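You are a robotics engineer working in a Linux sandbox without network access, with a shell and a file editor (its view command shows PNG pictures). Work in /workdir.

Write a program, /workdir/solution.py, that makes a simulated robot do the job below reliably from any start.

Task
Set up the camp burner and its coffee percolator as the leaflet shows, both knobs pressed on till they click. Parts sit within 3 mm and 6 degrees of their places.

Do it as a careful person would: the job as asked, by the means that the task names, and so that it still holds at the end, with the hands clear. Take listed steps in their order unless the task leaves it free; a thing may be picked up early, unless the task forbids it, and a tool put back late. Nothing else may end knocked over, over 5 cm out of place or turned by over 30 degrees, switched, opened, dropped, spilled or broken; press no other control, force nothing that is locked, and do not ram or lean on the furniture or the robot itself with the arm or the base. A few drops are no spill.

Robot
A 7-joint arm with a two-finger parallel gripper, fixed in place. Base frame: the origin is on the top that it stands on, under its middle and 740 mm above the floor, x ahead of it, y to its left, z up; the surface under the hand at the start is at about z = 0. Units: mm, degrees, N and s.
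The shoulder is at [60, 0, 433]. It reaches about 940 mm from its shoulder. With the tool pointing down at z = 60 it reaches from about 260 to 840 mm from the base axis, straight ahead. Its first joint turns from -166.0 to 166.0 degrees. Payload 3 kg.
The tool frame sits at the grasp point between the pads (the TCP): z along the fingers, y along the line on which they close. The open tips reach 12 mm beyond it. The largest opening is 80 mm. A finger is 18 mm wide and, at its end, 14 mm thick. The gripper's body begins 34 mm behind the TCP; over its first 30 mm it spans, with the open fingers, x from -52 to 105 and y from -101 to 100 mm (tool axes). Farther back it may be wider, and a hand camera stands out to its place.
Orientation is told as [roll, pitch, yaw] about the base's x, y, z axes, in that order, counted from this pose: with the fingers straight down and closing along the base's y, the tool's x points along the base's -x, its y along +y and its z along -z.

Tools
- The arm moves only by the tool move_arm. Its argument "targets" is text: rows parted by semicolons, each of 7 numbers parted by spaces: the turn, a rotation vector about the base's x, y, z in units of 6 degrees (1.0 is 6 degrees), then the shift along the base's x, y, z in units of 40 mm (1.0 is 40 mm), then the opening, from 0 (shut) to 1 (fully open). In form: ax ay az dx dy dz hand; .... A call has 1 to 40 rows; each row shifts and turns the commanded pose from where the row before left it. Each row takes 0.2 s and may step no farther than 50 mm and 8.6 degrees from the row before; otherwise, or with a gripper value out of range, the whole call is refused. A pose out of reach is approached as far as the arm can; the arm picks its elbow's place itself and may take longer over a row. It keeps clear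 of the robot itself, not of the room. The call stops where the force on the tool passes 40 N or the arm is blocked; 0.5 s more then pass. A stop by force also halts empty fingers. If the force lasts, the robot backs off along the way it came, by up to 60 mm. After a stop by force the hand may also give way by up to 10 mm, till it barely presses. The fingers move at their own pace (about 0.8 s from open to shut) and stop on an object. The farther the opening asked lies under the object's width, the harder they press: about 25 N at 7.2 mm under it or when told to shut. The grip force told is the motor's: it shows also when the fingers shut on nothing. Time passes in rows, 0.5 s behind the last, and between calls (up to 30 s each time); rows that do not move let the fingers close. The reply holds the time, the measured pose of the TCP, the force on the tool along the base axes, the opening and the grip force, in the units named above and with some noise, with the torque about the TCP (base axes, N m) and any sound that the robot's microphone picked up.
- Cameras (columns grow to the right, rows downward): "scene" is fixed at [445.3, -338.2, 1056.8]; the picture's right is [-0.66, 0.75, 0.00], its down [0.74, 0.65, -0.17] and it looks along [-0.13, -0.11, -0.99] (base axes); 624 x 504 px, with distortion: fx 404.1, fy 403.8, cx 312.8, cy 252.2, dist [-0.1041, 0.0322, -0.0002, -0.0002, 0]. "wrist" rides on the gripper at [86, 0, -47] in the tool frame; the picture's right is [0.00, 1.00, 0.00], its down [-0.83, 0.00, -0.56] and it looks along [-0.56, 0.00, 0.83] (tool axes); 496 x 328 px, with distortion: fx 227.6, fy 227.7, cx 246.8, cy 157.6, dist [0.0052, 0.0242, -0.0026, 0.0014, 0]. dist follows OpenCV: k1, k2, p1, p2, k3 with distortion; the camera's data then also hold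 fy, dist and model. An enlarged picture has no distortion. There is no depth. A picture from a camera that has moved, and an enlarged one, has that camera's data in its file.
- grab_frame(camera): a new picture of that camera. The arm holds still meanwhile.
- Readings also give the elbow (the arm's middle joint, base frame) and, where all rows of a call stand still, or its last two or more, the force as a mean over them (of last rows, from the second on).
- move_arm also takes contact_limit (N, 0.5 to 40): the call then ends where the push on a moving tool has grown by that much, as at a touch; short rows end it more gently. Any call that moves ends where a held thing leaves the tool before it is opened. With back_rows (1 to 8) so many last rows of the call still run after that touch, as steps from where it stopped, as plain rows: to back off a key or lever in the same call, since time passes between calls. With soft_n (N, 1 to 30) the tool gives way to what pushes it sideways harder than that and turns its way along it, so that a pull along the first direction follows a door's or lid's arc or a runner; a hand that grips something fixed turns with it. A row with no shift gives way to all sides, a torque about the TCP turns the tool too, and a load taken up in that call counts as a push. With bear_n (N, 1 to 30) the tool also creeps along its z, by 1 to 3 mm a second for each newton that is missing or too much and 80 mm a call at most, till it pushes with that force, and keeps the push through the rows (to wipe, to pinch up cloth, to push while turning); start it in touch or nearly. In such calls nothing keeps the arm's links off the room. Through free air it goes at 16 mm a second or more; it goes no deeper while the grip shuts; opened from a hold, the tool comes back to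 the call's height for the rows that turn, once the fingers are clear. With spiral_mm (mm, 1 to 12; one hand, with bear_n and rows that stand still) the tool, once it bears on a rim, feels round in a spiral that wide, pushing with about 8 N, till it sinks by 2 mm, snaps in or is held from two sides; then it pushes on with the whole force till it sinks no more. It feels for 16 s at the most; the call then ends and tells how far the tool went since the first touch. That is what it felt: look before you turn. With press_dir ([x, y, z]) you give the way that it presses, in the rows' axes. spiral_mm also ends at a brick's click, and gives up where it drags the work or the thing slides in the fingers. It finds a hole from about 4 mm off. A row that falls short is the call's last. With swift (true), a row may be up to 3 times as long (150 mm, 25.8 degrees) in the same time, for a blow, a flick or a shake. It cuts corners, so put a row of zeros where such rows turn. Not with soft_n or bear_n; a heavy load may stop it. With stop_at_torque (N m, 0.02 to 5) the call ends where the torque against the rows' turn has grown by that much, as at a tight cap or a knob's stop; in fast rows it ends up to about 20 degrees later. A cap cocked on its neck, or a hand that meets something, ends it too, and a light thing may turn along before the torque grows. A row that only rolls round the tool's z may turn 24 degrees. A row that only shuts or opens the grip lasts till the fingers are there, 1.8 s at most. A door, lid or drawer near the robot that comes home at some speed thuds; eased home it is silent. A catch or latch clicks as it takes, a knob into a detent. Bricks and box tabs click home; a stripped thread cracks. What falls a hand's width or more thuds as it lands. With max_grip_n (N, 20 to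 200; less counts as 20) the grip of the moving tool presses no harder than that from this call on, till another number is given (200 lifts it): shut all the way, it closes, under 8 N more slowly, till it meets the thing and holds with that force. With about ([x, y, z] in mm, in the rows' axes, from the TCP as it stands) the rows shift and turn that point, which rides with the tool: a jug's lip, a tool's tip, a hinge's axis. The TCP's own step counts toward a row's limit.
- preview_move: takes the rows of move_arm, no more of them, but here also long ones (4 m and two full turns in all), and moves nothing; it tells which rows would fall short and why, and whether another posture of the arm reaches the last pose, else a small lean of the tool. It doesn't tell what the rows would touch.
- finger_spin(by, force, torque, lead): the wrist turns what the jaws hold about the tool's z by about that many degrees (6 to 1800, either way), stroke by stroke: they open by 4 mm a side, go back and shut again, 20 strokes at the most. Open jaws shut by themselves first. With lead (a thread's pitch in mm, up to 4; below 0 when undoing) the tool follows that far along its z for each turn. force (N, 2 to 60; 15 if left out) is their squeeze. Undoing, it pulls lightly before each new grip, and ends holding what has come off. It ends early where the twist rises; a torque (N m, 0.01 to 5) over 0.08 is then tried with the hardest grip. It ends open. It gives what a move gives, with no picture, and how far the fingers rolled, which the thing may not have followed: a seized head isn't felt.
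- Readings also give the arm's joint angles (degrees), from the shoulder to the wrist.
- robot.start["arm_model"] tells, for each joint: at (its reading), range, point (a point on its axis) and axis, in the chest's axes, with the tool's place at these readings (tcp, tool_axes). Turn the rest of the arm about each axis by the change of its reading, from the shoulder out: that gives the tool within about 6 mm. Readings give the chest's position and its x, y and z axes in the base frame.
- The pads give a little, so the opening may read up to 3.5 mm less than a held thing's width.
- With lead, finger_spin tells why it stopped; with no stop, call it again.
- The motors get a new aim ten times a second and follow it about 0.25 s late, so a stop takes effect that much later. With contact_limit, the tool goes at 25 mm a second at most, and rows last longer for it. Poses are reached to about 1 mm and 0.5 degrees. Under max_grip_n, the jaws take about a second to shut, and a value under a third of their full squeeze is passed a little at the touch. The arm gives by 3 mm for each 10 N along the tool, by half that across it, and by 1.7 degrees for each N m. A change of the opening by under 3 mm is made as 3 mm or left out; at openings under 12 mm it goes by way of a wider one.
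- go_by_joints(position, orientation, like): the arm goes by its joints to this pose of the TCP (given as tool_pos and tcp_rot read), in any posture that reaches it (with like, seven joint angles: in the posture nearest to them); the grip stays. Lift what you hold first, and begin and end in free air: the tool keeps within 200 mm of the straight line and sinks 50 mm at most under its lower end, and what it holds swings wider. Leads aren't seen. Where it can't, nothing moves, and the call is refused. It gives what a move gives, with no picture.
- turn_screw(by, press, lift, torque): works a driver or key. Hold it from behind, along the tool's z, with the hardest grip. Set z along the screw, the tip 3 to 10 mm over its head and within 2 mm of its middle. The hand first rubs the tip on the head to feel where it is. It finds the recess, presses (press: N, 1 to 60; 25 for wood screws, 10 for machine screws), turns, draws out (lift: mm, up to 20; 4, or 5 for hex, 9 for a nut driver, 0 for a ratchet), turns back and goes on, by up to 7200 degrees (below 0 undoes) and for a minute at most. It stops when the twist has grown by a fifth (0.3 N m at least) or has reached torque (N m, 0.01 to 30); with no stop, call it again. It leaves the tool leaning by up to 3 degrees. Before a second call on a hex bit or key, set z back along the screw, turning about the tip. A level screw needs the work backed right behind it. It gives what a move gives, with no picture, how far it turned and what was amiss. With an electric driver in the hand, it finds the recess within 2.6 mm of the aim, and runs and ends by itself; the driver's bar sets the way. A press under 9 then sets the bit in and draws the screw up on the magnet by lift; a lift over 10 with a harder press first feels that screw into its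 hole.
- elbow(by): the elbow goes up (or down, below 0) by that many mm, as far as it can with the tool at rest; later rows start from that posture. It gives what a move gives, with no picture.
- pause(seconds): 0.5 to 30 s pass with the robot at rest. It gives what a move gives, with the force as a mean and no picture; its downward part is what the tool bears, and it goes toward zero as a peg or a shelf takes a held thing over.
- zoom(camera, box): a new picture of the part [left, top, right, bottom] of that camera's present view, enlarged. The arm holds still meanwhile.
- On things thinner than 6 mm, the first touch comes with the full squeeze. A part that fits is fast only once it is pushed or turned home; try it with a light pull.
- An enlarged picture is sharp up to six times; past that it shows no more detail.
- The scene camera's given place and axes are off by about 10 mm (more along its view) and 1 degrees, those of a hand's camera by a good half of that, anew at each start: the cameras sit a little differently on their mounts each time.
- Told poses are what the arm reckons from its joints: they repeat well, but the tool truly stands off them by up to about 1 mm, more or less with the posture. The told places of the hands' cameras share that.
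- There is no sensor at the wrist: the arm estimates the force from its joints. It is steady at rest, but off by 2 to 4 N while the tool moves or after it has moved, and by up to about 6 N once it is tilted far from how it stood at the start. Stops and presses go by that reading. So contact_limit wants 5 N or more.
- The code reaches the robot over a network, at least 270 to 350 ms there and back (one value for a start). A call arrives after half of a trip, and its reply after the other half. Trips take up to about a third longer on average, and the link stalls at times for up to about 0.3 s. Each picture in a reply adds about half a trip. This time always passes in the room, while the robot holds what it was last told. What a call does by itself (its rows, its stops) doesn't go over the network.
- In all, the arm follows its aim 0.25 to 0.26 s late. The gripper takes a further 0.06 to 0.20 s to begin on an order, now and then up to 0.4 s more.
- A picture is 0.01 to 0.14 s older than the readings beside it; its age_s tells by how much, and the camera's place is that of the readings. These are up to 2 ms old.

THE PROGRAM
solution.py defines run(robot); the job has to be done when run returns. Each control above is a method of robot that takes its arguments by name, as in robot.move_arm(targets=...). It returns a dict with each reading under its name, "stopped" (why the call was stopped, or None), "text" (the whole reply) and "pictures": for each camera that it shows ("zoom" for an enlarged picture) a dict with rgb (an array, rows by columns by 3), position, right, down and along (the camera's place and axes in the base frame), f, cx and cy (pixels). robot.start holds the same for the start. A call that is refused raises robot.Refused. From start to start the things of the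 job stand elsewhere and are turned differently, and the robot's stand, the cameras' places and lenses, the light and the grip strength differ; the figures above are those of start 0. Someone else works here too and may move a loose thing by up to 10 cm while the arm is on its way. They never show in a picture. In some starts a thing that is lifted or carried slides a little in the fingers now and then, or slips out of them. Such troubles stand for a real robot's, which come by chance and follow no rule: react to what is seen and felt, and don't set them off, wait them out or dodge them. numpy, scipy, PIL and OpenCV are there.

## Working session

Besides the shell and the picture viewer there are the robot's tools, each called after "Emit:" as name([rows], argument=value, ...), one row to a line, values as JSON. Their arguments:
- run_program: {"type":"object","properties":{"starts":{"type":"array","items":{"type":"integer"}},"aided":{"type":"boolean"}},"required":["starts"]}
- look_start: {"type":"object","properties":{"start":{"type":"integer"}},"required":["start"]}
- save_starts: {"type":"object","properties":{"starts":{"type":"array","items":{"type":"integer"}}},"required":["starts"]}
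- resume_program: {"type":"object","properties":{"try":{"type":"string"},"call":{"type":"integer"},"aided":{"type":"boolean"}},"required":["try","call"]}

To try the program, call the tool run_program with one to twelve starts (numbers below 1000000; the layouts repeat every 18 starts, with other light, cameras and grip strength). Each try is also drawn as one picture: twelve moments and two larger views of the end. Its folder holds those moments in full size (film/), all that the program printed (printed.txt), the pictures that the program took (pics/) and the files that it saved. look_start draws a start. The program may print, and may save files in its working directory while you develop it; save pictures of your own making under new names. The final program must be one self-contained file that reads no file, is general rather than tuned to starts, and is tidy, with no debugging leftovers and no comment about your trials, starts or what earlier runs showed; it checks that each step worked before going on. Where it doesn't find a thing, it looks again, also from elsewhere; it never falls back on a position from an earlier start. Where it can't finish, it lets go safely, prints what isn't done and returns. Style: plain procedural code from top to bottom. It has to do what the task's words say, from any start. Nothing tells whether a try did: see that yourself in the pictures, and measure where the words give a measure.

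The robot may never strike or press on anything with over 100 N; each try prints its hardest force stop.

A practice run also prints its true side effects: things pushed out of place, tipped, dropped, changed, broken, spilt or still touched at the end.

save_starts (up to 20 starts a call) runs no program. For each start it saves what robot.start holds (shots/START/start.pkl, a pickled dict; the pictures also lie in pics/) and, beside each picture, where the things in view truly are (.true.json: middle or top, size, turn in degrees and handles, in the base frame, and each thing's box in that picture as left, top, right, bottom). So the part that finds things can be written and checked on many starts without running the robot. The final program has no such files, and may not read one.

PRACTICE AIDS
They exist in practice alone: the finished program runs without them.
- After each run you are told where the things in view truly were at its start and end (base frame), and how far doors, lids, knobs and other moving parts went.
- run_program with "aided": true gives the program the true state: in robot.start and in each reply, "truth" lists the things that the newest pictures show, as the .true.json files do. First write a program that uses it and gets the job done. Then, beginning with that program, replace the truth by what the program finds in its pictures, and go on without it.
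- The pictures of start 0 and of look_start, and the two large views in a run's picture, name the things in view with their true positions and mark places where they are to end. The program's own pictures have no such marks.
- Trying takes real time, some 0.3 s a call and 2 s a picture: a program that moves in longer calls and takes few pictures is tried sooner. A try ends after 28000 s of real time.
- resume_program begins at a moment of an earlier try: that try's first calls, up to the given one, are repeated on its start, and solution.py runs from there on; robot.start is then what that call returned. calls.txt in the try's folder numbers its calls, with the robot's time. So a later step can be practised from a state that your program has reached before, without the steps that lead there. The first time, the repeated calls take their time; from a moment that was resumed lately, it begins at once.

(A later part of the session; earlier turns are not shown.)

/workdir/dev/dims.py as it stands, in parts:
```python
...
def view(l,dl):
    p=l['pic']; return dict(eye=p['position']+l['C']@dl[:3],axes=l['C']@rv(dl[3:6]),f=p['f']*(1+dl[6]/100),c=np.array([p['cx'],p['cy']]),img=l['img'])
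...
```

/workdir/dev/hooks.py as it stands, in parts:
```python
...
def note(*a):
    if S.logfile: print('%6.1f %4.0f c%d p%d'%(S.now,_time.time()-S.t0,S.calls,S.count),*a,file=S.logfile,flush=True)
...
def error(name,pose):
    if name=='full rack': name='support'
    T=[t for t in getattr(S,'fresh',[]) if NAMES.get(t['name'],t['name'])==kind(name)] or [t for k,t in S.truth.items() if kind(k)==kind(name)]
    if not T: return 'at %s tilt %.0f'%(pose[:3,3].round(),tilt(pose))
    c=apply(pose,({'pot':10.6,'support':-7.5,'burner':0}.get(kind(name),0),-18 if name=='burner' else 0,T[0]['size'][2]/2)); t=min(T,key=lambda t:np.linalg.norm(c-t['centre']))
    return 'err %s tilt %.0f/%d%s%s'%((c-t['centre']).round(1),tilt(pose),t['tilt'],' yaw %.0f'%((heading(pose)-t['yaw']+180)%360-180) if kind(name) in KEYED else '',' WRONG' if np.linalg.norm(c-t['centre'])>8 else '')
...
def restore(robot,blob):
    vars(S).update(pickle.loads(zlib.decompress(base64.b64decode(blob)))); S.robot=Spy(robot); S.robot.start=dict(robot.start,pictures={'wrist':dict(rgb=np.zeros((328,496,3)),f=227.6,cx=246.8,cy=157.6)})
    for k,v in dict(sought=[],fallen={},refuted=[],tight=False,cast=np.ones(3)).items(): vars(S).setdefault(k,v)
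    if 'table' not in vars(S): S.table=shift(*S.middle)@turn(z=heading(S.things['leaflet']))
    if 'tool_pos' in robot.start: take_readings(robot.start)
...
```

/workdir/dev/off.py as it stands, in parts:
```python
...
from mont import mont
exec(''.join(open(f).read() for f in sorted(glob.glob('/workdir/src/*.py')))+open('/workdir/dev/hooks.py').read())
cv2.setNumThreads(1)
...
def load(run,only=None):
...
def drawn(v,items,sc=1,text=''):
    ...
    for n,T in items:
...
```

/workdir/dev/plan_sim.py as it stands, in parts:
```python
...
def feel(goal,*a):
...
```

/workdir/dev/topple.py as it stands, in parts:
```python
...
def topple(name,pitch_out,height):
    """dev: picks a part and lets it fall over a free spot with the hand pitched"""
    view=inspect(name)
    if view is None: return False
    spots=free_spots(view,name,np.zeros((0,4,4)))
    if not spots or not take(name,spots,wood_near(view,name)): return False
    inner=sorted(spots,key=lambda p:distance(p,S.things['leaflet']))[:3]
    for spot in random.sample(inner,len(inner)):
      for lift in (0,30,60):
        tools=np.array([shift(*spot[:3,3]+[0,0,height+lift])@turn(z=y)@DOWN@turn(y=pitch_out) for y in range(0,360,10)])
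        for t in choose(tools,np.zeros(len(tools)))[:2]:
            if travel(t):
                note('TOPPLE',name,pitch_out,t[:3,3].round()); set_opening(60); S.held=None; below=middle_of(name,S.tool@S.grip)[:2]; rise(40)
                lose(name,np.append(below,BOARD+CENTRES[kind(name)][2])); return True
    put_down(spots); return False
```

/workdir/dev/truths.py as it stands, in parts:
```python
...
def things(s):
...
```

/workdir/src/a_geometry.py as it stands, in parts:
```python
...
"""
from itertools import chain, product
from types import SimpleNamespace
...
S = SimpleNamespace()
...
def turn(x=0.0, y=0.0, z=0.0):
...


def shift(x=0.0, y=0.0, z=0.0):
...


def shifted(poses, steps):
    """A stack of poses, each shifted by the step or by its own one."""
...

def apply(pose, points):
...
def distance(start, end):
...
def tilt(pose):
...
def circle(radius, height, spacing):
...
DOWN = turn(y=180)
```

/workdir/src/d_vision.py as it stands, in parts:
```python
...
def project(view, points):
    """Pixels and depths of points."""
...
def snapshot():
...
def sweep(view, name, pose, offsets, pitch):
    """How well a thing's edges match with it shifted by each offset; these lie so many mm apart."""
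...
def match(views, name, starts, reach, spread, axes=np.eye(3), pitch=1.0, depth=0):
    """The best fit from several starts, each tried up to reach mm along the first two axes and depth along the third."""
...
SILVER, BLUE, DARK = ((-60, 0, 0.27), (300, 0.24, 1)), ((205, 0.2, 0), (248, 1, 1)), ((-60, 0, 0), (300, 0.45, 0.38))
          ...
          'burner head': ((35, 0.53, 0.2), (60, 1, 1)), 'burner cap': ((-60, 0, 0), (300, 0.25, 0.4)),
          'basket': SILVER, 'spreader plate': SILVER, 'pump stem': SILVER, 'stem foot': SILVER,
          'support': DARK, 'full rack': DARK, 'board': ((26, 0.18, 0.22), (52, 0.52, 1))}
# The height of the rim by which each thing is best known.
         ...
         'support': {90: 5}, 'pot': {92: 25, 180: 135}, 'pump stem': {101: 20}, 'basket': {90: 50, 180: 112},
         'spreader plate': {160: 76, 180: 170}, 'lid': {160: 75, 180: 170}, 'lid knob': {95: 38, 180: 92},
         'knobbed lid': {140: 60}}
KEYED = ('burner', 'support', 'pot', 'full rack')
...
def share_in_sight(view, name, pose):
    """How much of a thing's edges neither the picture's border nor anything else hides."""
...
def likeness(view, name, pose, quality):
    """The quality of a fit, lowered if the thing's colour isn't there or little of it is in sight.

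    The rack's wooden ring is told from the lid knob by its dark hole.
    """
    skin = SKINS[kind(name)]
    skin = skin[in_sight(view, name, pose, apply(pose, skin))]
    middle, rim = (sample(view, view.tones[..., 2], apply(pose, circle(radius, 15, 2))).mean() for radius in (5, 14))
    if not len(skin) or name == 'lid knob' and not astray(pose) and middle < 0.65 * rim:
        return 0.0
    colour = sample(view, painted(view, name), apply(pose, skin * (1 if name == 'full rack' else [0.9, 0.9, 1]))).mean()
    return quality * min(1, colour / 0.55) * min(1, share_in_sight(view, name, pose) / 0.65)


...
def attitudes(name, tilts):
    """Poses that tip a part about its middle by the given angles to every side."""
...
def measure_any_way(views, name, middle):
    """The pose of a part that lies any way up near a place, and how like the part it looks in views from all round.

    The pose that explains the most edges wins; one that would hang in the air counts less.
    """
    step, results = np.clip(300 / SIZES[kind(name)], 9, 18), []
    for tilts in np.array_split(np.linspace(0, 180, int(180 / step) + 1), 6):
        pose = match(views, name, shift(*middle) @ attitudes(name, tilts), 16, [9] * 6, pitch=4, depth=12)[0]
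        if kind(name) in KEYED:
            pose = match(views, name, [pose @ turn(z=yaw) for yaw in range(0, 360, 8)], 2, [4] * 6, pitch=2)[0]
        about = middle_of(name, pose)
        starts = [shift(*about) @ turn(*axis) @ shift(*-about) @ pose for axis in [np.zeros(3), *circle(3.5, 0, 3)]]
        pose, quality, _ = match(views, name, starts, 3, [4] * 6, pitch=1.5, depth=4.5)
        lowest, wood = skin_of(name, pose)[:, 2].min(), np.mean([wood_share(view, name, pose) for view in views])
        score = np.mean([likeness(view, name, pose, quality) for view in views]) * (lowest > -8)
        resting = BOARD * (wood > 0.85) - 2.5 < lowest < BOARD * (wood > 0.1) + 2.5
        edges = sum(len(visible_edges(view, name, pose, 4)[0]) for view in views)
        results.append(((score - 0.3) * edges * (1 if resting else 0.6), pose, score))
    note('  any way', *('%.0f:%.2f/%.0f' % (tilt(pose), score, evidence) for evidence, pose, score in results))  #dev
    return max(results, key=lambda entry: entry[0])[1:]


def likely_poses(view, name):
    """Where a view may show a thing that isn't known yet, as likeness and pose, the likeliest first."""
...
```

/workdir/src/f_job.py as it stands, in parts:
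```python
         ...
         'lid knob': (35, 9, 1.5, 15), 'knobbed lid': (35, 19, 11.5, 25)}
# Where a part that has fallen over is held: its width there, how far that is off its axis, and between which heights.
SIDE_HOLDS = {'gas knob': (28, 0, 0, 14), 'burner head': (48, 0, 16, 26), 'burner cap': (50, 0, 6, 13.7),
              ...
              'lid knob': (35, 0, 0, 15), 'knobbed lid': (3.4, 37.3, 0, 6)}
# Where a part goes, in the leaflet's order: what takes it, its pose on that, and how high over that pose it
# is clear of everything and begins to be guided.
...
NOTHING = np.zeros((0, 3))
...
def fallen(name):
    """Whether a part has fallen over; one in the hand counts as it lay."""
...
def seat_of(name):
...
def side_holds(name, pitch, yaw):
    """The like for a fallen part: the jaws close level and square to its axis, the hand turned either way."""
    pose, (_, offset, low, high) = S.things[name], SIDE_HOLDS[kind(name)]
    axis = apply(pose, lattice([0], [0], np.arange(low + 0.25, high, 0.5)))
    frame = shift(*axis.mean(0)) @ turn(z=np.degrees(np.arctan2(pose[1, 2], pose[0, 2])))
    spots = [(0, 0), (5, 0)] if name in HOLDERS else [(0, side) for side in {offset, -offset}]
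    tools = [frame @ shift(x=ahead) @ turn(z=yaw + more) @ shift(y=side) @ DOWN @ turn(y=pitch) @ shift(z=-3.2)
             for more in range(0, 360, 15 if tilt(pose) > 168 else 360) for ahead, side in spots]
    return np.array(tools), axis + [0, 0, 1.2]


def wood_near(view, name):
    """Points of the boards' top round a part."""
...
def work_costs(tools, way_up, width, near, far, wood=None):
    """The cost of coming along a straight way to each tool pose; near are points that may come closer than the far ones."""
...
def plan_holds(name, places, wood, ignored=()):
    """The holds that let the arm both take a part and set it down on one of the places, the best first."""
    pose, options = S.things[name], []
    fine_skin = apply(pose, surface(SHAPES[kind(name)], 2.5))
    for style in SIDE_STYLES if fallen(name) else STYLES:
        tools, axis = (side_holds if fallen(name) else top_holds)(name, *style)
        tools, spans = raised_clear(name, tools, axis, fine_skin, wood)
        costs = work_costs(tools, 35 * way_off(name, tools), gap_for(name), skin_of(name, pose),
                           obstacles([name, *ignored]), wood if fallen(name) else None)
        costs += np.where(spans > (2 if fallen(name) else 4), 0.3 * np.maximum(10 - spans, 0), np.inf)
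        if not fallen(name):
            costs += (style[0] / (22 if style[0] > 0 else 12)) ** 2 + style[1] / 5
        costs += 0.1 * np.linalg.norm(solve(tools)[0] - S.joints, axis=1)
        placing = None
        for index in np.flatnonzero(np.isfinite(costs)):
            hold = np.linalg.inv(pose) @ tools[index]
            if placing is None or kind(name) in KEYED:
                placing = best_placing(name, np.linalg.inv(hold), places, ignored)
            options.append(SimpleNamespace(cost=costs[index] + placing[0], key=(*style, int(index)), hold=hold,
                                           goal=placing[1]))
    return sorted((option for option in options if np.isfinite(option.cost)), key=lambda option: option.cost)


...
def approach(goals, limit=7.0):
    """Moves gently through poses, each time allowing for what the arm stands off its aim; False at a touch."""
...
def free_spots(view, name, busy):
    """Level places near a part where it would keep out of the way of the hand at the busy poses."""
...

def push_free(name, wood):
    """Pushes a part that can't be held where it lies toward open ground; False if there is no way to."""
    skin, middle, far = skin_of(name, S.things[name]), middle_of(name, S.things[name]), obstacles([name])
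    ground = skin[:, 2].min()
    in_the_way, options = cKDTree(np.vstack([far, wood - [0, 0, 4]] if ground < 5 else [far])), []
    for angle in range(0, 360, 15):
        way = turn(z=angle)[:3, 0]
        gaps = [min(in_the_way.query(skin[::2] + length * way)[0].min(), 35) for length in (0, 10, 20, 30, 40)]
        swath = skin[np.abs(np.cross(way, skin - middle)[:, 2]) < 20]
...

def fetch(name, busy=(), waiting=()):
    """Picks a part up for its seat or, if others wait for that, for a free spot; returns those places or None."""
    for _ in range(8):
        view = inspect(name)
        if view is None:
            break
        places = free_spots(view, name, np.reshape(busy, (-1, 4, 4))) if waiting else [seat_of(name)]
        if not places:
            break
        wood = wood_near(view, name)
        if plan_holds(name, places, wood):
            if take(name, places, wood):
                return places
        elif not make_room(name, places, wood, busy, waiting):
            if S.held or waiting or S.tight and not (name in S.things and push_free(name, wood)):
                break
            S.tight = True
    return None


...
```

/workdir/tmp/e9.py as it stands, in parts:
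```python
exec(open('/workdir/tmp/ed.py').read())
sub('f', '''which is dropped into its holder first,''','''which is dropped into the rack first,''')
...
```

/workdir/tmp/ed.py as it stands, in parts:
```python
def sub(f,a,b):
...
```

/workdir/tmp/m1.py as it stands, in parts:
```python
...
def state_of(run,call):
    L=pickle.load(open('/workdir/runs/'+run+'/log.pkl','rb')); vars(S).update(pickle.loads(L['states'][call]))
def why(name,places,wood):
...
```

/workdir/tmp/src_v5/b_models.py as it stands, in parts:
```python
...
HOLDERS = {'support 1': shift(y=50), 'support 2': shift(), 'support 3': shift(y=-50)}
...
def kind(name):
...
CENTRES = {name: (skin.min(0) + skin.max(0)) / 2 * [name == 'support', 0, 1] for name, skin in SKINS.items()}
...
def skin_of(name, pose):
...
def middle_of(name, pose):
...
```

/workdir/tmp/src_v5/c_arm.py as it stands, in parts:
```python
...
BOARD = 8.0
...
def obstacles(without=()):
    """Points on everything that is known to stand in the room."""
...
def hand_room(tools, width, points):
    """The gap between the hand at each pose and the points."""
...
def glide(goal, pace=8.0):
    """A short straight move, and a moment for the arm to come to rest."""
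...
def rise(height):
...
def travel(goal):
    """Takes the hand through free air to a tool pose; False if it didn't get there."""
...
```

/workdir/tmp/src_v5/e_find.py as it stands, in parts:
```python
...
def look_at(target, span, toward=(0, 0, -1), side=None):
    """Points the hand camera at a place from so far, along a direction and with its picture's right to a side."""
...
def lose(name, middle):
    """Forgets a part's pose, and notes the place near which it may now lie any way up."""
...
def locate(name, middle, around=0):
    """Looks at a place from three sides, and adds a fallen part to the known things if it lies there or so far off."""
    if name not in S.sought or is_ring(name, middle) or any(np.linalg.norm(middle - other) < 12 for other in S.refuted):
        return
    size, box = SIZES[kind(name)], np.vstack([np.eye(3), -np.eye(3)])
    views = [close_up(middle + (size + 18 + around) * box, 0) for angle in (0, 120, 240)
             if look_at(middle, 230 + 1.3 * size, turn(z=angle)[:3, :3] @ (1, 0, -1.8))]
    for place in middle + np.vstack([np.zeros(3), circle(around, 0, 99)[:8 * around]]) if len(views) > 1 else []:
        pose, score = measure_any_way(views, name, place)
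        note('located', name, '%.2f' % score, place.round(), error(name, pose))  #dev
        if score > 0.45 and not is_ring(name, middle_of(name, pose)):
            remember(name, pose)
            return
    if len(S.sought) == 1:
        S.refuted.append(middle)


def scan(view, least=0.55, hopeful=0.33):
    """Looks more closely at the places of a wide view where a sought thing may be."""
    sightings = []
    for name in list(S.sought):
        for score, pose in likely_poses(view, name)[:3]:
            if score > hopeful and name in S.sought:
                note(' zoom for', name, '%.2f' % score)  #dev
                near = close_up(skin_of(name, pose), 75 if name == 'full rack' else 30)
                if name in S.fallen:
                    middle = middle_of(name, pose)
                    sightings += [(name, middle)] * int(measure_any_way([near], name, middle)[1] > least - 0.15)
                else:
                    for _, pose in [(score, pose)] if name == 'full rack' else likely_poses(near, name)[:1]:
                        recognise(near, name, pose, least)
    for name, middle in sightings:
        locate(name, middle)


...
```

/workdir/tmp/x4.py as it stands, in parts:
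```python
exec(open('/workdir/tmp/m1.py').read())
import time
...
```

View /workdir/tmp/m.png

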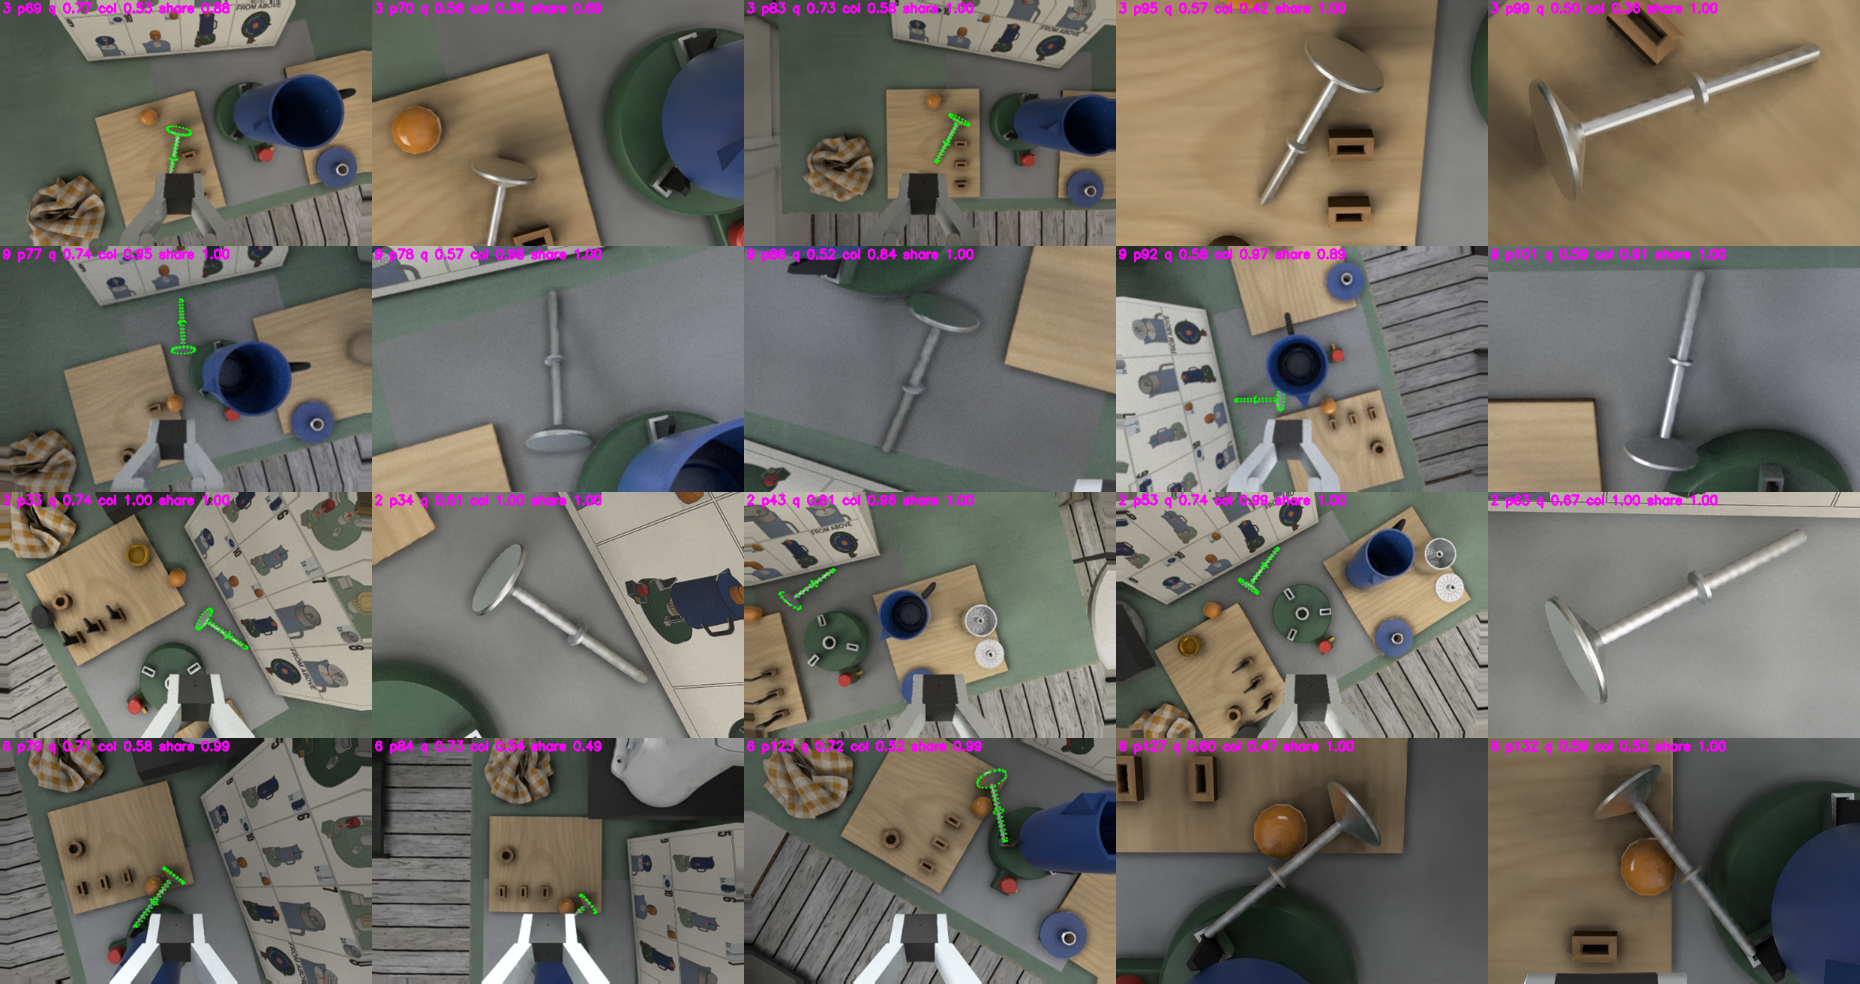

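```bash
cd /workdir && grep -n "lose(\|S.fallen\|locate(\|measure_any_way(\|SIDE_HOLDS" src/*.py | cut -c1-170; cat tmp/ed.py
```

```text
src/d_vision.py:341:def measure_any_way(views, name, middle):
src/d_vision.py:365:    any_way, racked = name in S.fallen, name == 'full rack'
src/d_vision.py:375:        off = np.linalg.norm(entry[1][:2, 3] - S.fallen[name][:2]) if any_way else 0
src/e_find.py:68:    S.sought, S.fallen, S.refuted = list(FINDING_ORDER), {}, []
src/e_find.py:137:    S.fallen.pop(name, None)
src/e_find.py:140:def lose(name, middle):
src/e_find.py:145:    S.fallen[name] = middle
src/e_find.py:163:def locate(name, middle, around=0):
src/e_find.py:171:        pose, score = measure_any_way(views, name, place)
src/e_find.py:188:                if name in S.fallen:
src/e_find.py:190:                    sightings += [(name, middle)] * int(measure_any_way([near], name, middle)[1] > least - 0.15)
src/e_find.py:195:        locate(name, middle)
src/e_find.py:203:    for name, middle in list(S.fallen.items()):
src/e_find.py:206:        locate(name, middle, 28)
src/e_find.py:212:            S.fallen = {name: S.fallen.get(name, S.middle) for name in S.sought if name != 'full rack'}
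src/e_find.py:223:        lose(name, middle_of(name, known))
src/f_job.py:12:SIDE_HOLDS = {'gas knob': (28, 0, 0, 14), 'burner head': (48, 0, 16, 26), 'burner cap': (50, 0, 6, 13.7),
src/f_job.py:68:    return (SIDE_HOLDS if by_the_sides else HOLDS)[kind(name)][0]
src/f_job.py:98:    pose, (_, offset, low, high) = S.things[name], SIDE_HOLDS[kind(name)]
src/f_job.py:266:    lose(name, middle_of(name, pose))
src/f_job.py:331:            lose(name, np.append(middle_of(name, goal)[:2], BOARD + CENTRES[kind(name)][2]))
src/f_job.py:336:        lose(name, middle_of(name, seat_of(name)) if over_its_seat else np.append(below, BOARD + CENTRES[kind(name)][2]))
src/f_job.py:390:            lose(name, middle + 40 * way)
src/f_job.py:561:    lose(name, middle_of(name, S.things[name]))
def sub(f,a,b):
    f='/workdir/src/'+{'a':'a_geometry','b':'b_models','c':'c_arm','d':'d_vision','e':'e_find','f':'f_job'}[f]+'.py'
    s=open(f).read(); assert s.count(a)>=1,(f,a); assert s.count(a)==1,('many',f,a); open(f,'w').write(s.replace(a,b))
```

```bash
cd /workdir && python3 - <<'E'
exec(open('/workdir/tmp/ed.py').read())
sub('d','''def measure_any_way(views, name, middle):
    """The pose of a part that lies any way up near a place, and how like the part it looks in views from all round.
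''','''def measure_any_way(views, name, guess):
    """The pose of a part that lies any way up near a guessed one, and how like the part it looks in views from all round.
''')
sub('d','''    for tilts in np.array_split(np.linspace(0, 180, int(180 / step) + 1), 6):
        pose = match(views, name, shift(*middle) @ attitudes(name, tilts), 16, [9] * 6, pitch=4, depth=12)[0]
''','''    families = [shift(*middle_of(name, guess)) @ attitudes(name, tilts)
                for tilts in np.array_split(np.linspace(0, 180, int(180 / step) + 1), 6)]
    for starts in [[guess], *families]:
        pose = match(views, name, starts, 16, [9] * 6, pitch=4, depth=12)[0]
''')
sub('d',"np.linalg.norm(entry[1][:2, 3] - S.fallen[name][:2])","distance(entry[1], S.fallen[name])")
sub('d',"""          'basket': SILVER, 'spreader plate': SILVER, 'pump stem': SILVER, 'stem foot': SILVER,
""","""          'basket': SILVER, 'spreader plate': SILVER, 'stem foot': SILVER, 'pump stem': ((-60, 0, 0.2), (300, 0.36, 1)),
""")
sub('d',"'lid knob': {95: 38, 180: 92}","'lid knob': {103: 42, 180: 112}")
sub('e','''def lose(name, middle):
    """Forgets a part's pose, and notes the place near which it may now lie any way up."""
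    note('LOSE', name, middle.round())  #dev''','''def lose(name, guess):
    """Forgets a part's pose, and notes a guess at it, near which it may now lie any way up."""
    note('LOSE', name, middle_of(name, guess).round())  #dev''')
sub('e',"S.fallen[name] = middle","S.fallen[name] = guess")
sub('e','''def locate(name, middle, around=0):
    """Looks at a place from three sides, and adds a fallen part to the known things if it lies there or so far off."""
''','''def locate(name, guess, around=0):
    """Looks from three sides, and adds a fallen part to the known things if it lies at a guessed place or so far off."""
    middle = middle_of(name, guess)
''')
sub('e','''    for place in middle + np.vstack([np.zeros(3), circle(around, 0, 99)[:8 * around]]) if len(views) > 1 else []:
        pose, score = measure_any_way(views, name, place)
        note('located', name, '%.2f' % score, place.round(), error(name, pose))  #dev''','''    for step in [np.zeros(3), *circle(around, 0, 99)[:8 * around]] if len(views) > 1 else []:
        pose, score = measure_any_way(views, name, shift(*step) @ guess)
        note('located', name, '%.2f' % score, (middle + step).round(), error(name, pose))  #dev''')
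sub('e','''                    middle = middle_of(name, pose)
                    sightings += [(name, middle)] * int(measure_any_way([near], name, middle)[1] > least - 0.15)
''','''                    sightings += [(name, pose)] * int(measure_any_way([near], name, pose)[1] > least - 0.15)
''')
sub('e','''    for name, middle in sightings:
        locate(name, middle)''','''    for name, pose in sightings:
        locate(name, pose)''')
sub('e','''    for name, middle in list(S.fallen.items()):
        if name in S.sought and look_at(middle * [1, 1, 0], 380):
            scan(snapshot())
        locate(name, middle, 28)''','''    for name, guess in list(S.fallen.items()):
        if name in S.sought and look_at(middle_of(name, guess) * [1, 1, 0], 380):
            scan(snapshot())
        locate(name, guess, 28)''')
sub('e',"S.fallen.get(name, S.middle)","S.fallen.get(name, shift(*S.middle))")
sub('e',"lose(name, middle_of(name, known))","lose(name, known)")
sub('f',"lose(name, middle_of(name, pose))","lose(name, pose)")
sub('f',"lose(name, np.append(middle_of(name, goal)[:2], BOARD + CENTRES[kind(name)][2]))","lose(name, shift(*middle_of(name, goal)[:2], BOARD))")
sub('f',"lose(name, middle_of(name, seat_of(name)) if over_its_seat else np.append(below, BOARD + CENTRES[kind(name)][2]))","lose(name, seat_of(name) if over_its_seat else shift(*below, BOARD))")
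sub('f',"lose(name, middle + 40 * way)","lose(name, shift(*40 * way) @ S.things[name])")
sub('f',"lose(name, middle_of(name, S.things[name]))","lose(name, S.things[name])")
s=open('/workdir/src/f_job.py').read()
a=s.index("# Where a part that has fallen over is held"); b=s.index("# Where a part goes")
s=s[:a]+'''# Where a part that has fallen over is held: its width there, between which heights, and the places along its axis
# from the middle of that stretch and across it.
MIDWAY, ON_THE_WALL, ON_THE_SKIRT = [(0, 0)], [(0, 41.7), (0, -41.7)], [(0, 37.3), (0, -37.3)]
SIDE_HOLDS = {'gas knob': (28, 0, 14, MIDWAY), 'burner head': (48, 16, 26, MIDWAY), 'burner cap': (50, 6, 13.7, MIDWAY),
              'support': (16, 11, 30, [(0, 0), (5, 0)]), 'pot': (3.5, 100, 120, ON_THE_WALL),
              'pump stem': (7, 28, 100, [(20, 0), (-22, 0)]), 'basket': (70, 0, 38, MIDWAY),
              'spreader plate': (70, 0, 2.5, MIDWAY), 'lid': (3.4, 0, 6, ON_THE_SKIRT),
              'lid knob': (35, 0, 15, MIDWAY), 'knobbed lid': (3.4, 0, 6, ON_THE_SKIRT)}
'''+s[b:]
open('/workdir/src/f_job.py','w').write(s)
sub('f',"pose, (_, offset, low, high) = S.things[name]","pose, (_, low, high, spots) = S.things[name]")
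sub('f',"""    frame = shift(*axis.mean(0)) @ turn(z=np.degrees(np.arctan2(pose[1, 2], pose[0, 2])))
    spots = [(0, 0), (5, 0)] if name in HOLDERS else [(0, side) for side in {offset, -offset}]
    tools = [frame @ shift(x=ahead) @ turn(z=yaw + more) @ shift(y=side) @ DOWN @ turn(y=pitch) @ shift(z=-3.2)
             for more in range(0, 360, 15 if tilt(pose) > 168 else 360) for ahead, side in spots]
""","""    yaw += np.degrees(np.arctan2(pose[1, 2], pose[0, 2]))
    tools = [shift(*axis.mean(0) + along * pose[:3, 2]) @ turn(z=yaw + more) @ shift(y=side) @ DOWN @ turn(y=pitch)
             for more in range(0, 360, 15 if tilt(pose) > 168 else 360) for along, side in spots]
""")
sub('f',"return np.array(tools), axis + [0, 0, 1.2]","return tools @ shift(z=-3.2), axis + [0, 0, 1.2]")
sub('f',"""            if placing is None or kind(name) in KEYED:
""","""            if placing is None or kind(name) in KEYED or fallen(name) and tilt(pose) < 168:
""")
E
sed -i 's/lose(name,np.append(below,BOARD+CENTRES\[kind(name)\]\[2\]))/lose(name,shift(*below,BOARD))/' dev/topple.py
python3 - <<'E'
s=open('/workdir/dev/hooks.py').read()
s=s.replace("    if 'table' not in vars(S)","    S.fallen={k:v if v.ndim==2 else shift(*v-CENTRES[kind(k)]) for k,v in S.fallen.items()}\n    if 'table' not in vars(S)")
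open('/workdir/dev/hooks.py','w').write(s)
s=open('/workdir/tmp/m1.py').read()
s=s.replace("vars(S).update(pickle.loads(L['states'][call]))","vars(S).update(pickle.loads(L['states'][call])); S.fallen={k:v if v.ndim==2 else shift(*v-CENTRES[kind(k)]) for k,v in S.fallen.items()}")
open('/workdir/tmp/m1.py','w').write(s)
E
cat > tmp/x5.py <<'E'
exec(open('/workdir/tmp/m1.py').read())
import time
name='pump stem'
for run,call,nums,lost in (('047_start3',299,(83,84),235),('047_start9',309,(77,78),253),('047_start9',309,(92,93),253),('047_start2',153,(33,34),91),('047_start2',153,(43,44),91))[int(sys.argv[1])::2]:
    L=pickle.load(open(f'/workdir/runs/{run}/log.pkl','rb')); true=pickle.loads(L['states'][call])['things'][name]
    V=load(run,only=nums); state_of(run,lost)
    f=lambda s,p:(round(float(s),2),int(np.linalg.norm(middle_of(name,p)-middle_of(name,true))),int(np.degrees(np.arccos(min(1,p[:3,2]@true[:3,2])))))
    C=likely_poses(V[0],name); p,s=measure_any_way([V[1]],name,C[0][1]); print(run,[f(*c) for c in C[:3]],'zoom',f(s,p),flush=True)
if sys.argv[1]=='1':
    name='spreader plate'; V=load('047_start5',only=(118,125,126,127)); state_of('047_start5',416); S.logfile=sys.stdout
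    for vs in (V[:1],V[1:]): p,s=measure_any_way(vs,name,shift(385,-190,6)); print(s,p[:3,3],tilt(p))
E
(python3 tmp/x5.py 0 > tmp/o0.txt 2>&1 & python3 tmp/x5.py 1 > tmp/o1.txt 2>&1; wait); cat tmp/o0.txt tmp/o1.txt
```

```text
047_start3 [(0.74, 2, 1), (0.56, 129, 64), (0.6, 219, 76)] zoom (0.0, 21, 72)
047_start9 [(0.58, 235, 157), (0.52, 111, 158), (0.48, 97, 101)] zoom (0.0, 222, 157)
047_start2 [(0.79, 8, 1), (0.54, 132, 67), (0.45, 135, 120)] zoom (0.58, 3, 6)
047_start9 [(0.71, 7, 0), (0.55, 57, 77), (0.55, 104, 156)] zoom (0.0, 24, 66)
047_start2 [(0.71, 5, 1), (0.55, 136, 113), (0.52, 98, 111)] zoom (0.0, 19, 60)
 949.0   64 c416 p126   any way 9:0.95/112 17:0.00/-51 18:0.00/-51 69:0.00/-51 129:0.00/-36 162:0.00/-37 170:0.00/-37
0.9549541328461854 [ 389.58109655 -185.30055942    2.08025027] 9.04890291725971
 949.0   73 c416 p126   any way 9:0.62/155 9:0.62/156 37:0.00/-141 73:0.00/-141 115:0.00/-106 169:0.00/-103 171:0.00/-102
0.624083753354649 [ 389.1291326  -185.54624966    2.21524808] 8.937597612332324
```

```bash
cd /workdir && cat > tmp/x6.py <<'E'
exec(open('/workdir/tmp/m1.py').read())
name='pump stem'
for run,call,nums,lost in (('047_start3',299,(84,),235),('047_start9',309,(78,),253),('047_start2',153,(34,),91)):
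    L=pickle.load(open(f'/workdir/runs/{run}/log.pkl','rb')); true=pickle.loads(L['states'][call])['things'][name]
    V=load(run,only=nums); state_of(run,lost); v=V[0]
    f=lambda s,p:(round(float(s),2),(middle_of(name,p)-middle_of(name,true)).round(),int(np.degrees(np.arccos(min(1,p[:3,2]@true[:3,2])))),round(skin_of(name,p)[:,2].min()))
    g=shift(3,3,4)@true
    for reach,pitch,depth in ((16,4,12),(16,3,0),(9,1.5,0),(8,2,8)):
        p,q,_=match([v],name,[g],reach,[9]*6,pitch=pitch,depth=depth); p2,q2,_=match([v],name,[p],3,[4]*6,pitch=1.5,depth=4.5); print(run,reach,pitch,depth,f(q,p),f(q2,p2))
    print('  sweep at true',[sweep(v,name,true,np.zeros((1,3)),k).round(2) for k in (1,2,3,4)])
E
python3 tmp/x6.py
```

```text
047_start3 16 4 12 (0.52, array([ 2.,  2., -7.]), 3, -3) (0.55, array([  1.,   3., -12.]), 1, -6)
047_start3 16 3 0 (0.61, array([ 0.,  0., -2.]), 0, 5) (0.61, array([ 0.,  0., -2.]), 0, 5)
047_start3 9 1.5 0 (0.61, array([ 0.,  0., -2.]), 0, 5) (0.61, array([ 0.,  0., -2.]), 0, 5)
047_start3 8 2 8 (0.61, array([ 0.,  0., -3.]), 0, 4) (0.61, array([ 0.,  0., -2.]), 0, 5)
  sweep at true [array([0.57]), array([0.54]), array([0.5]), array([0.46])]
047_start9 16 4 12 (0.57, array([-2.,  0., -7.]), 3, -12) (0.58, array([-2.,  0., -8.]), 3, -13)
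047_start9 16 3 0 (0.62, array([-1., -1., -1.]), 0, -3) (0.6, array([-2., -1., -6.]), 0, -7)
047_start9 9 1.5 0 (0.61, array([-1., -0., -2.]), 0, -4) (0.6, array([-2., -0., -6.]), 0, -8)
047_start9 8 2 8 (0.62, array([-1.,  1., -3.]), 0, -4) (0.62, array([-1.,  1., -3.]), 0, -4)
  sweep at true [array([0.49]), array([0.53]), array([0.47]), array([0.4])]
047_start2 16 4 12 (0.61, array([ 1., -0., -7.]), 0, -7) (0.68, array([  2.,   0., -12.]), 0, -13)
047_start2 16 3 0 (0.65, array([ 1., -0., -2.]), 0, -3) (0.65, array([ 1., -1., -2.]), 0, -2)
047_start2 9 1.5 0 (0.64, array([ 1., -0., -2.]), 0, -2) (0.67, array([  1.,   0., -11.]), 0, -12)
047_start2 8 2 8 (0.64, array([ 1., -0., -2.]), 0, -3) (0.68, array([  1.,   0., -11.]), 0, -12)
  sweep at true [array([0.57]), array([0.54]), array([0.52]), array([0.46])]
```

```bash
cd /workdir && python3 - <<'E'
exec(open('/workdir/tmp/ed.py').read())
sub('d',"* (lowest > -8)","* (lowest > -8 or len(views) == 1)")
E
(python3 tmp/x5.py 0 > tmp/o0.txt 2>&1 & python3 tmp/x5.py 1 > tmp/o1.txt 2>&1; wait); cat tmp/o0.txt tmp/o1.txt; grep -n "pump stem" runs/047_start2/log.txt | tail -5 | cut -c1-150; grep -n "pump stem" runs/047_start6/log.txt | tail -4 | cut -c1-150
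```

```text
047_start3 [(0.74, 2, 1), (0.56, 129, 64), (0.6, 219, 76)] zoom (0.62, 15, 0)
047_start9 [(0.58, 235, 157), (0.52, 111, 158), (0.48, 97, 101)] zoom (0.0, 222, 157)
047_start2 [(0.79, 8, 1), (0.54, 132, 67), (0.45, 135, 120)] zoom (0.72, 15, 0)
047_start9 [(0.71, 7, 0), (0.55, 57, 77), (0.55, 104, 156)] zoom (0.64, 12, 0)
047_start2 [(0.71, 5, 1), (0.55, 136, 113), (0.52, 98, 111)] zoom (0.68, 12, 0)
 949.0   66 c416 p126   any way 9:0.95/112 17:0.78/81 18:0.78/82 69:0.32/4 129:0.31/1 162:0.97/82 170:0.97/82
0.9549541328461854 [ 389.58109655 -185.30055942    2.08025027] 9.04890291725971
 949.0   75 c416 p126   any way 9:0.62/155 9:0.62/156 37:0.00/-141 73:0.00/-141 115:0.00/-106 169:0.00/-103 171:0.00/-102
0.624083753354649 [ 389.1291326  -185.54624966    2.21524808] 8.937597612332324
228: 766.4 1386 c303 p101 look pump stem 0.61 err [-0.2  0.3  0.6] tilt 100/101
230: 771.3 1398 c306 p103 look pump stem 0.61 err [-0.2  0.3  0.7] tilt 100/101
232: 776.4 1413 c309 p105 look pump stem 0.61 err [-0.2  0.3  0.7] tilt 100/101
234: 781.3 1425 c312 p107 look pump stem 0.60 err [-0.2  0.3  0.7] tilt 100/101
235: 781.3 1441 c312 p107 RESULT pump stem False
295:1370.1 3283 c372 p141 look pump stem 0.48 err [-0.1 -0.3  0.1] tilt 81/80
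297:1375.5 3291 c375 p143 look pump stem 0.45 err [-0.2 -0.3  0. ] tilt 81/80
299:1380.7 3298 c378 p145 look pump stem 0.44 err [-0.1 -0.3  0. ] tilt 81/80
300:1380.7 3304 c378 p145 RESULT pump stem False
```

```bash
cd /workdir && python3 - <<'E'
exec(open('/workdir/tmp/ed.py').read())
sub('d',"""          'basket': SILVER, 'spreader plate': SILVER, 'stem foot': SILVER, 'pump stem': ((-60, 0, 0.2), (300, 0.36, 1)),
""","""          'basket': SILVER, 'spreader plate': SILVER, 'pump stem': SILVER, 'stem foot': SILVER,
""")
sub('d',"""    The rack's wooden ring is told from the lid knob by its dark hole.
""","""    The stem partly mirrors the colours round it. The rack's wooden ring is told from the lid knob by its dark hole.
""")
sub('d',"""    return quality * min(1, colour / 0.55) * min(1, share_in_sight(view, name, pose) / 0.65)""",
"""    colour /= 0.36 if name == 'pump stem' else 0.55
    return quality * min(1, colour) * min(1, share_in_sight(view, name, pose) / 0.65)""")
E
cat > tmp/x7.py <<'E'
exec(open('/workdir/tmp/m1.py').read())
import time
run,call,pic,name=sys.argv[1],int(sys.argv[2]),int(sys.argv[3]),sys.argv[4]
V=load(run,only=[pic]); state_of(run,call); view=V[0]; assert view.wide
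wood=wood_near(view,name); spots=free_spots(view,name,np.zeros((0,4,4))); print('spots',len(spots))
for S.tight in (False,True):
    for places in ([seat_of(name)],spots):
        t=time.time(); o=plan_holds(name,places,wood); print(S.tight,len(places),[(round(float(p.cost),1),p.key,round(tilt(p.goal)),round(skin_of(name,p.goal)[:,2].min())) for p in o[:4]],'%.0fs'%(time.time()-t),flush=True)
if len(sys.argv)>5: why(name,spots,wood)
S.logfile=sys.stdout; travel=lambda g: False
push_free(name,wood)
E
(python3 tmp/x7.py 047_start2 311 106 'pump stem' why > tmp/o0.txt 2>&1 & python3 tmp/x7.py 047_start6 377 144 'pump stem' why > tmp/o1.txt 2>&1; wait); cut -c1-190 tmp/o0.txt tmp/o1.txt
```

```text
spots 12
False 1 [] 0s
False 12 [] 0s
True 1 [] 0s
True 12 [] 0s
(-23, 0) raise 5.5 span 17.5 cost inf miss 36 floor 22 arm 12 {'burner': 0.0, 'leaflet': 0.0, 'pot': 0.0, 'support 1': 0.0, 'pump stem': 1.4} place 12.3 lean 78 low 8
(-23, 180) raise 2.5 span 18.5 cost inf miss 0 floor 19 arm -0 {'leaflet': 0.0, 'pump stem': 4.0} place 1.0 lean 2 low 8
(-12, 0) raise 1.5 span 19.5 cost inf miss 0 floor 40 arm 5 {'burner': 5.5, 'leaflet': 0.0, 'pot': 0.0, 'support 1': 2.8, 'pump stem': 4.0} place 10.2 lean 67 low 8
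(-12, 180) raise 1.5 span 18.0 cost inf miss 0 floor 40 arm 8 {'leaflet': 0.0, 'pump stem': 4.0} place 1.0 lean 3 low 8
(0, 0) raise 0.0 span 18.0 cost inf miss 0 floor 48 arm 6 {'leaflet': 0.0, 'pump stem': 4.0} place 9.1 lean 50 low 8
(0, 180) raise 0.0 span 18.0 cost inf miss 0 floor 48 arm 12 {'leaflet': 0.0, 'pump stem': 4.0} place 1.5 lean 15 low 8
(15, 0) raise 1.5 span 18.0 cost inf miss 0 floor 42 arm 6 {'leaflet': 0.0, 'pump stem': 4.0} place 4.8 lean 15 low 12
(15, 180) raise 1.5 span 20.0 cost inf miss 0 floor 42 arm 24 {'burner': 3.3, 'leaflet': 0.0, 'pot': 0.0, 'support 1': 0.0, 'pump stem': 4.0} place 8.1 lean 30 low 8
(30, 0) raise 3.0 span 19.0 cost inf miss 0 floor 29 arm -10 {'leaflet': 0.0, 'pump stem': 4.0} place 1.6 lean 15 low 8
(30, 180) raise 99.0 span 0.0 cost inf miss 45 floor 125 arm 69 {'pot': 0.0} place 8.7 lean 45 low 8
(40, 0) raise 3.5 span 20.5 cost inf miss 0 floor 17 arm -28 {'leaflet': 0.0, 'pump stem': 4.0} place 1.2 lean 5 low 8
(40, 180) raise 99.0 span 0.0 cost inf miss 129 floor 113 arm 74 {'pot': 0.0} place 9.1 lean 55 low 8
(48, 0) raise 3.5 span 21.0 cost inf miss 0 floor 8 arm -45 {'leaflet': 0.0, 'pump stem': 4.0} place 1.0 lean 2 low 8
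(48, 180) raise 99.0 span 0.0 cost inf miss 190 floor 103 arm 60 {'pot': 0.0} place 9.4 lean 63 low 8
spots 12
False 1 [] 0s
False 12 [] 0s
True 1 [] 0s
True 12 [] 0s
(-23, 0) raise 0.0 span 18.5 cost inf miss 79 floor 44 arm 58 {'burner': 2.6, 'pot': 0.0, 'support 1': 0.0, 'pump stem': 4.0} place 9.4 lean 59 low 8
(-23, 180) raise 0.0 span 21.0 cost inf miss 0 floor 52 arm 20 {'burner': 2.5, 'pot': 0.0, 'support 1': 0.0, 'support 2': 0.0, 'burner cap': 1.1, 'pump stem': 4.0} place 1.0 lean 2 low 8
(-12, 0) raise 0.0 span 18.5 cost inf miss 0 floor 66 arm 81 {'burner': 3.7, 'pot': 0.0, 'support 1': 0.0, 'pump stem': 4.0} place 8.7 lean 38 low 8
(-12, 180) raise 0.0 span 19.5 cost inf miss 0 floor 70 arm 32 {'burner': 3.7, 'pot': 0.0, 'support 1': 0.0, 'support 2': 4.5, 'burner cap': 7.1, 'pump stem': 4.0} place 1.0 lean 1 low 8
(0, 0) raise 0.0 span 18.0 cost inf miss 0 floor 75 arm 55 {'burner': 5.2, 'pot': 0.0, 'support 1': 0.0, 'support 2': 6.2, 'pump stem': 4.0} place 2.9 lean 16 low 8
(0, 180) raise 0.0 span 18.0 cost inf miss 0 floor 75 arm 55 {'burner': 5.2, 'pot': 0.0, 'support 1': 0.0, 'pump stem': 4.0} place 0.9 lean 1 low 8
(15, 0) raise 0.0 span 19.5 cost inf miss 0 floor 68 arm 28 {'burner': 3.6, 'pot': 0.0, 'support 1': 0.0, 'support 2': 0.0, 'burner cap': 5.5, 'pump stem': 4.0} place 1.4 lean 11 low 8
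(15, 180) raise 0.0 span 18.0 cost inf miss 2 floor 68 arm 81 {'burner': 3.3, 'pot': 0.0, 'support 1': 0.0, 'pump stem': 4.0} place 1.3 lean 11 low 8
(30, 0) raise 0.0 span 23.0 cost inf miss 0 floor 60 arm 16 {'burner': 2.0, 'pot': 0.0, 'support 1': 0.0, 'support 2': 0.0, 'burner head': 6.7, 'burner cap': 0.0, 'pump stem': 4.0} place 0.9
(30, 180) raise 0.0 span 19.5 cost inf miss 137 floor 54 arm 42 {'burner': 2.0, 'pot': 0.0, 'support 1': 0.3, 'pump stem': 4.0} place 7.9 lean 26 low 8
(40, 0) raise 0.0 span 22.5 cost inf miss 0 floor 49 arm 8 {'burner': 1.9, 'pot': 0.0, 'support 1': 0.0, 'support 2': 0.0, 'burner head': 0.9, 'burner cap': 0.0, 'pump stem': 4.0} place 0.9 
(40, 180) raise 0.0 span 21.0 cost inf miss 191 floor 41 arm 17 {'burner': 1.7, 'pot': 0.0, 'support 1': 6.8, 'pump stem': 3.9} place 8.4 lean 36 low 8
(48, 0) raise 0.0 span 21.0 cost inf miss 0 floor 40 arm -0 {'burner': 1.5, 'pot': 0.0, 'support 1': 0.0, 'support 2': 0.0, 'support 3': 3.1, 'burner head': 0.0, 'burner cap': 0.0, 'pump ste
(48, 180) raise 7.5 span 13.0 cost inf miss 190 floor 39 arm -14 {'pot': 0.0, 'pump stem': 1.4} place 8.7 lean 44 low 8
```

```bash
cd /workdir && python3 - <<'E'
s=open('/workdir/src/f_job.py').read()
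a=s.index("def push_free("); b=s.index("def fetch(")
s=s[:a]+'''def pushes(name, wood):
    """Ways to push a part toward open ground with the shut fingertips, as cost, first tool pose and direction."""
    skin, middle, far = skin_of(name, S.things[name]), middle_of(name, S.things[name]), obstacles([name])
    ground, top, around = skin[:, 2].min(), skin[skin[:, 2].argmax()], cKDTree(far)
    in_the_way = cKDTree(np.vstack([far, wood - [0, 0, 4]])) if ground < 5 else around
    hands = np.array([turn(z=yaw) @ DOWN @ turn(y=pitch) @ shift(z=-12 - 9 * abs(np.tan(np.radians(pitch))))
                      for yaw in range(0, 360, 20) for pitch in (-15, 0, 15, 30)])
    for way in circle(1, 0, 0.26):
        gaps = [min(in_the_way.query(skin[::2] + length * way)[0].min(), 35) for length in (0, 10, 20, 30, 40)]
        end = middle + 40 * way
        if min(gaps[1:]) < min(gaps[0] - 1, 8) or S.tabletop.find_simplex(end[:2]) < 0:
            continue
        gain = gaps[-1] + min(around.query(end + [0, 0, 60])[0], 110) - abs(np.linalg.norm(end - S.base) - 500) / 4
        for spot in (np.append(middle[:2], ground + 3), np.append(top[:2], (ground + top[2]) / 2 - 3)):
            swath = skin[np.abs(np.cross(way, skin - spot)[:, 2]) < 18]
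            starts = shifted(hands, spot + way * (((swath - spot) @ way).min() - 19))
            if hand_room(np.concatenate([starts, shifted(starts, 50 * way)]), 0, wood).min() < 2:
                starts[:, 2, 3] += max(BOARD + 3 - spot[2], 0)
            costs = np.where(hand_room(starts, 0, skin) > 1.5, 0, np.inf)
            for length in (0, 50, 25):
                able = np.isfinite(costs)
                if able.any():
                    costs[able] += work_costs(shifted(starts[able], length * way), (0, 0, 50), 0, NOTHING, far) / 3
            if np.isfinite(costs.min()):
                yield costs.min() - gain / 4, starts[costs.argmin()], way


def push_free(name, wood):
    """Pushes a part that can't be held where it lies; False if there is no way to."""
    S.opening = 0.0
    for cost, start, way in sorted(pushes(name, wood), key=lambda entry: entry[0])[:3]:
        note('PUSH', name, way.round(1), start[:3, 3].round(), '%.1f' % cost)  #dev
        if travel(shift(z=50) @ start):
            if approach([shift(z=20) @ start, start], 6):
                feel(shift(*50 * way) @ start)
                glide(shift(*-8 * way) @ S.aim, 3)
            rise(60)
            lose(name, shift(*40 * way) @ S.things[name])
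            return True
    return False


'''+s[b:]
s=s.replace('''returns those places or None."""
    for _ in range(8):''','''returns those places or None."""
    for _ in range(11):''')
open('/workdir/src/f_job.py','w').write(s)
exec(open('/workdir/tmp/ed.py').read())
sub('a',"from itertools import chain, product","from itertools import chain")
E
cat > tmp/x8.py <<'E'
exec(open('/workdir/tmp/m1.py').read())
import time
ims=[]
for run,call,pic,name in (('047_start2',311,106,'pump stem'),('047_start6',377,144,'pump stem'),('041_start86',330,102,'pump stem')):
    V=load(run,only=[pic]); state_of(run,call); view=V[0]; S.tight=True
    wood=wood_near(view,name); t=time.time(); P=sorted(pushes(name,wood),key=lambda e:e[0]); print(run,len(P),'%.0fs'%(time.time()-t),[round(float(p[0]),1) for p in P[:5]])
    im=drawn(view,[(name,S.things[name])],1.3)
    for i,(c,s,w) in list(enumerate(P))[::-1]:
        tip=apply(s,(0,0,12)); a,b=(project(view,np.array([tip,tip+50*w]))[0]*1.3).astype(int); cv2.arrowedLine(im,tuple(a),tuple(b),(0,0,255) if i==0 else (0,255,255) if i<3 else (255,0,0),1)
    ims.append(im)
cv2.imwrite('/workdir/tmp/m.png',np.hstack(ims))
E
python3 tmp/x8.py
```

```text
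047_start2 6 2s [-15.7, -13.5, -11.4, -9.4, -6.7]
047_start6 12 4s [-7.4, -7.3, -5.5, -4.8, -3.8]
041_start86 20 3s [-30.7, -30.6, -29.5, -29.4, -28.6]
```

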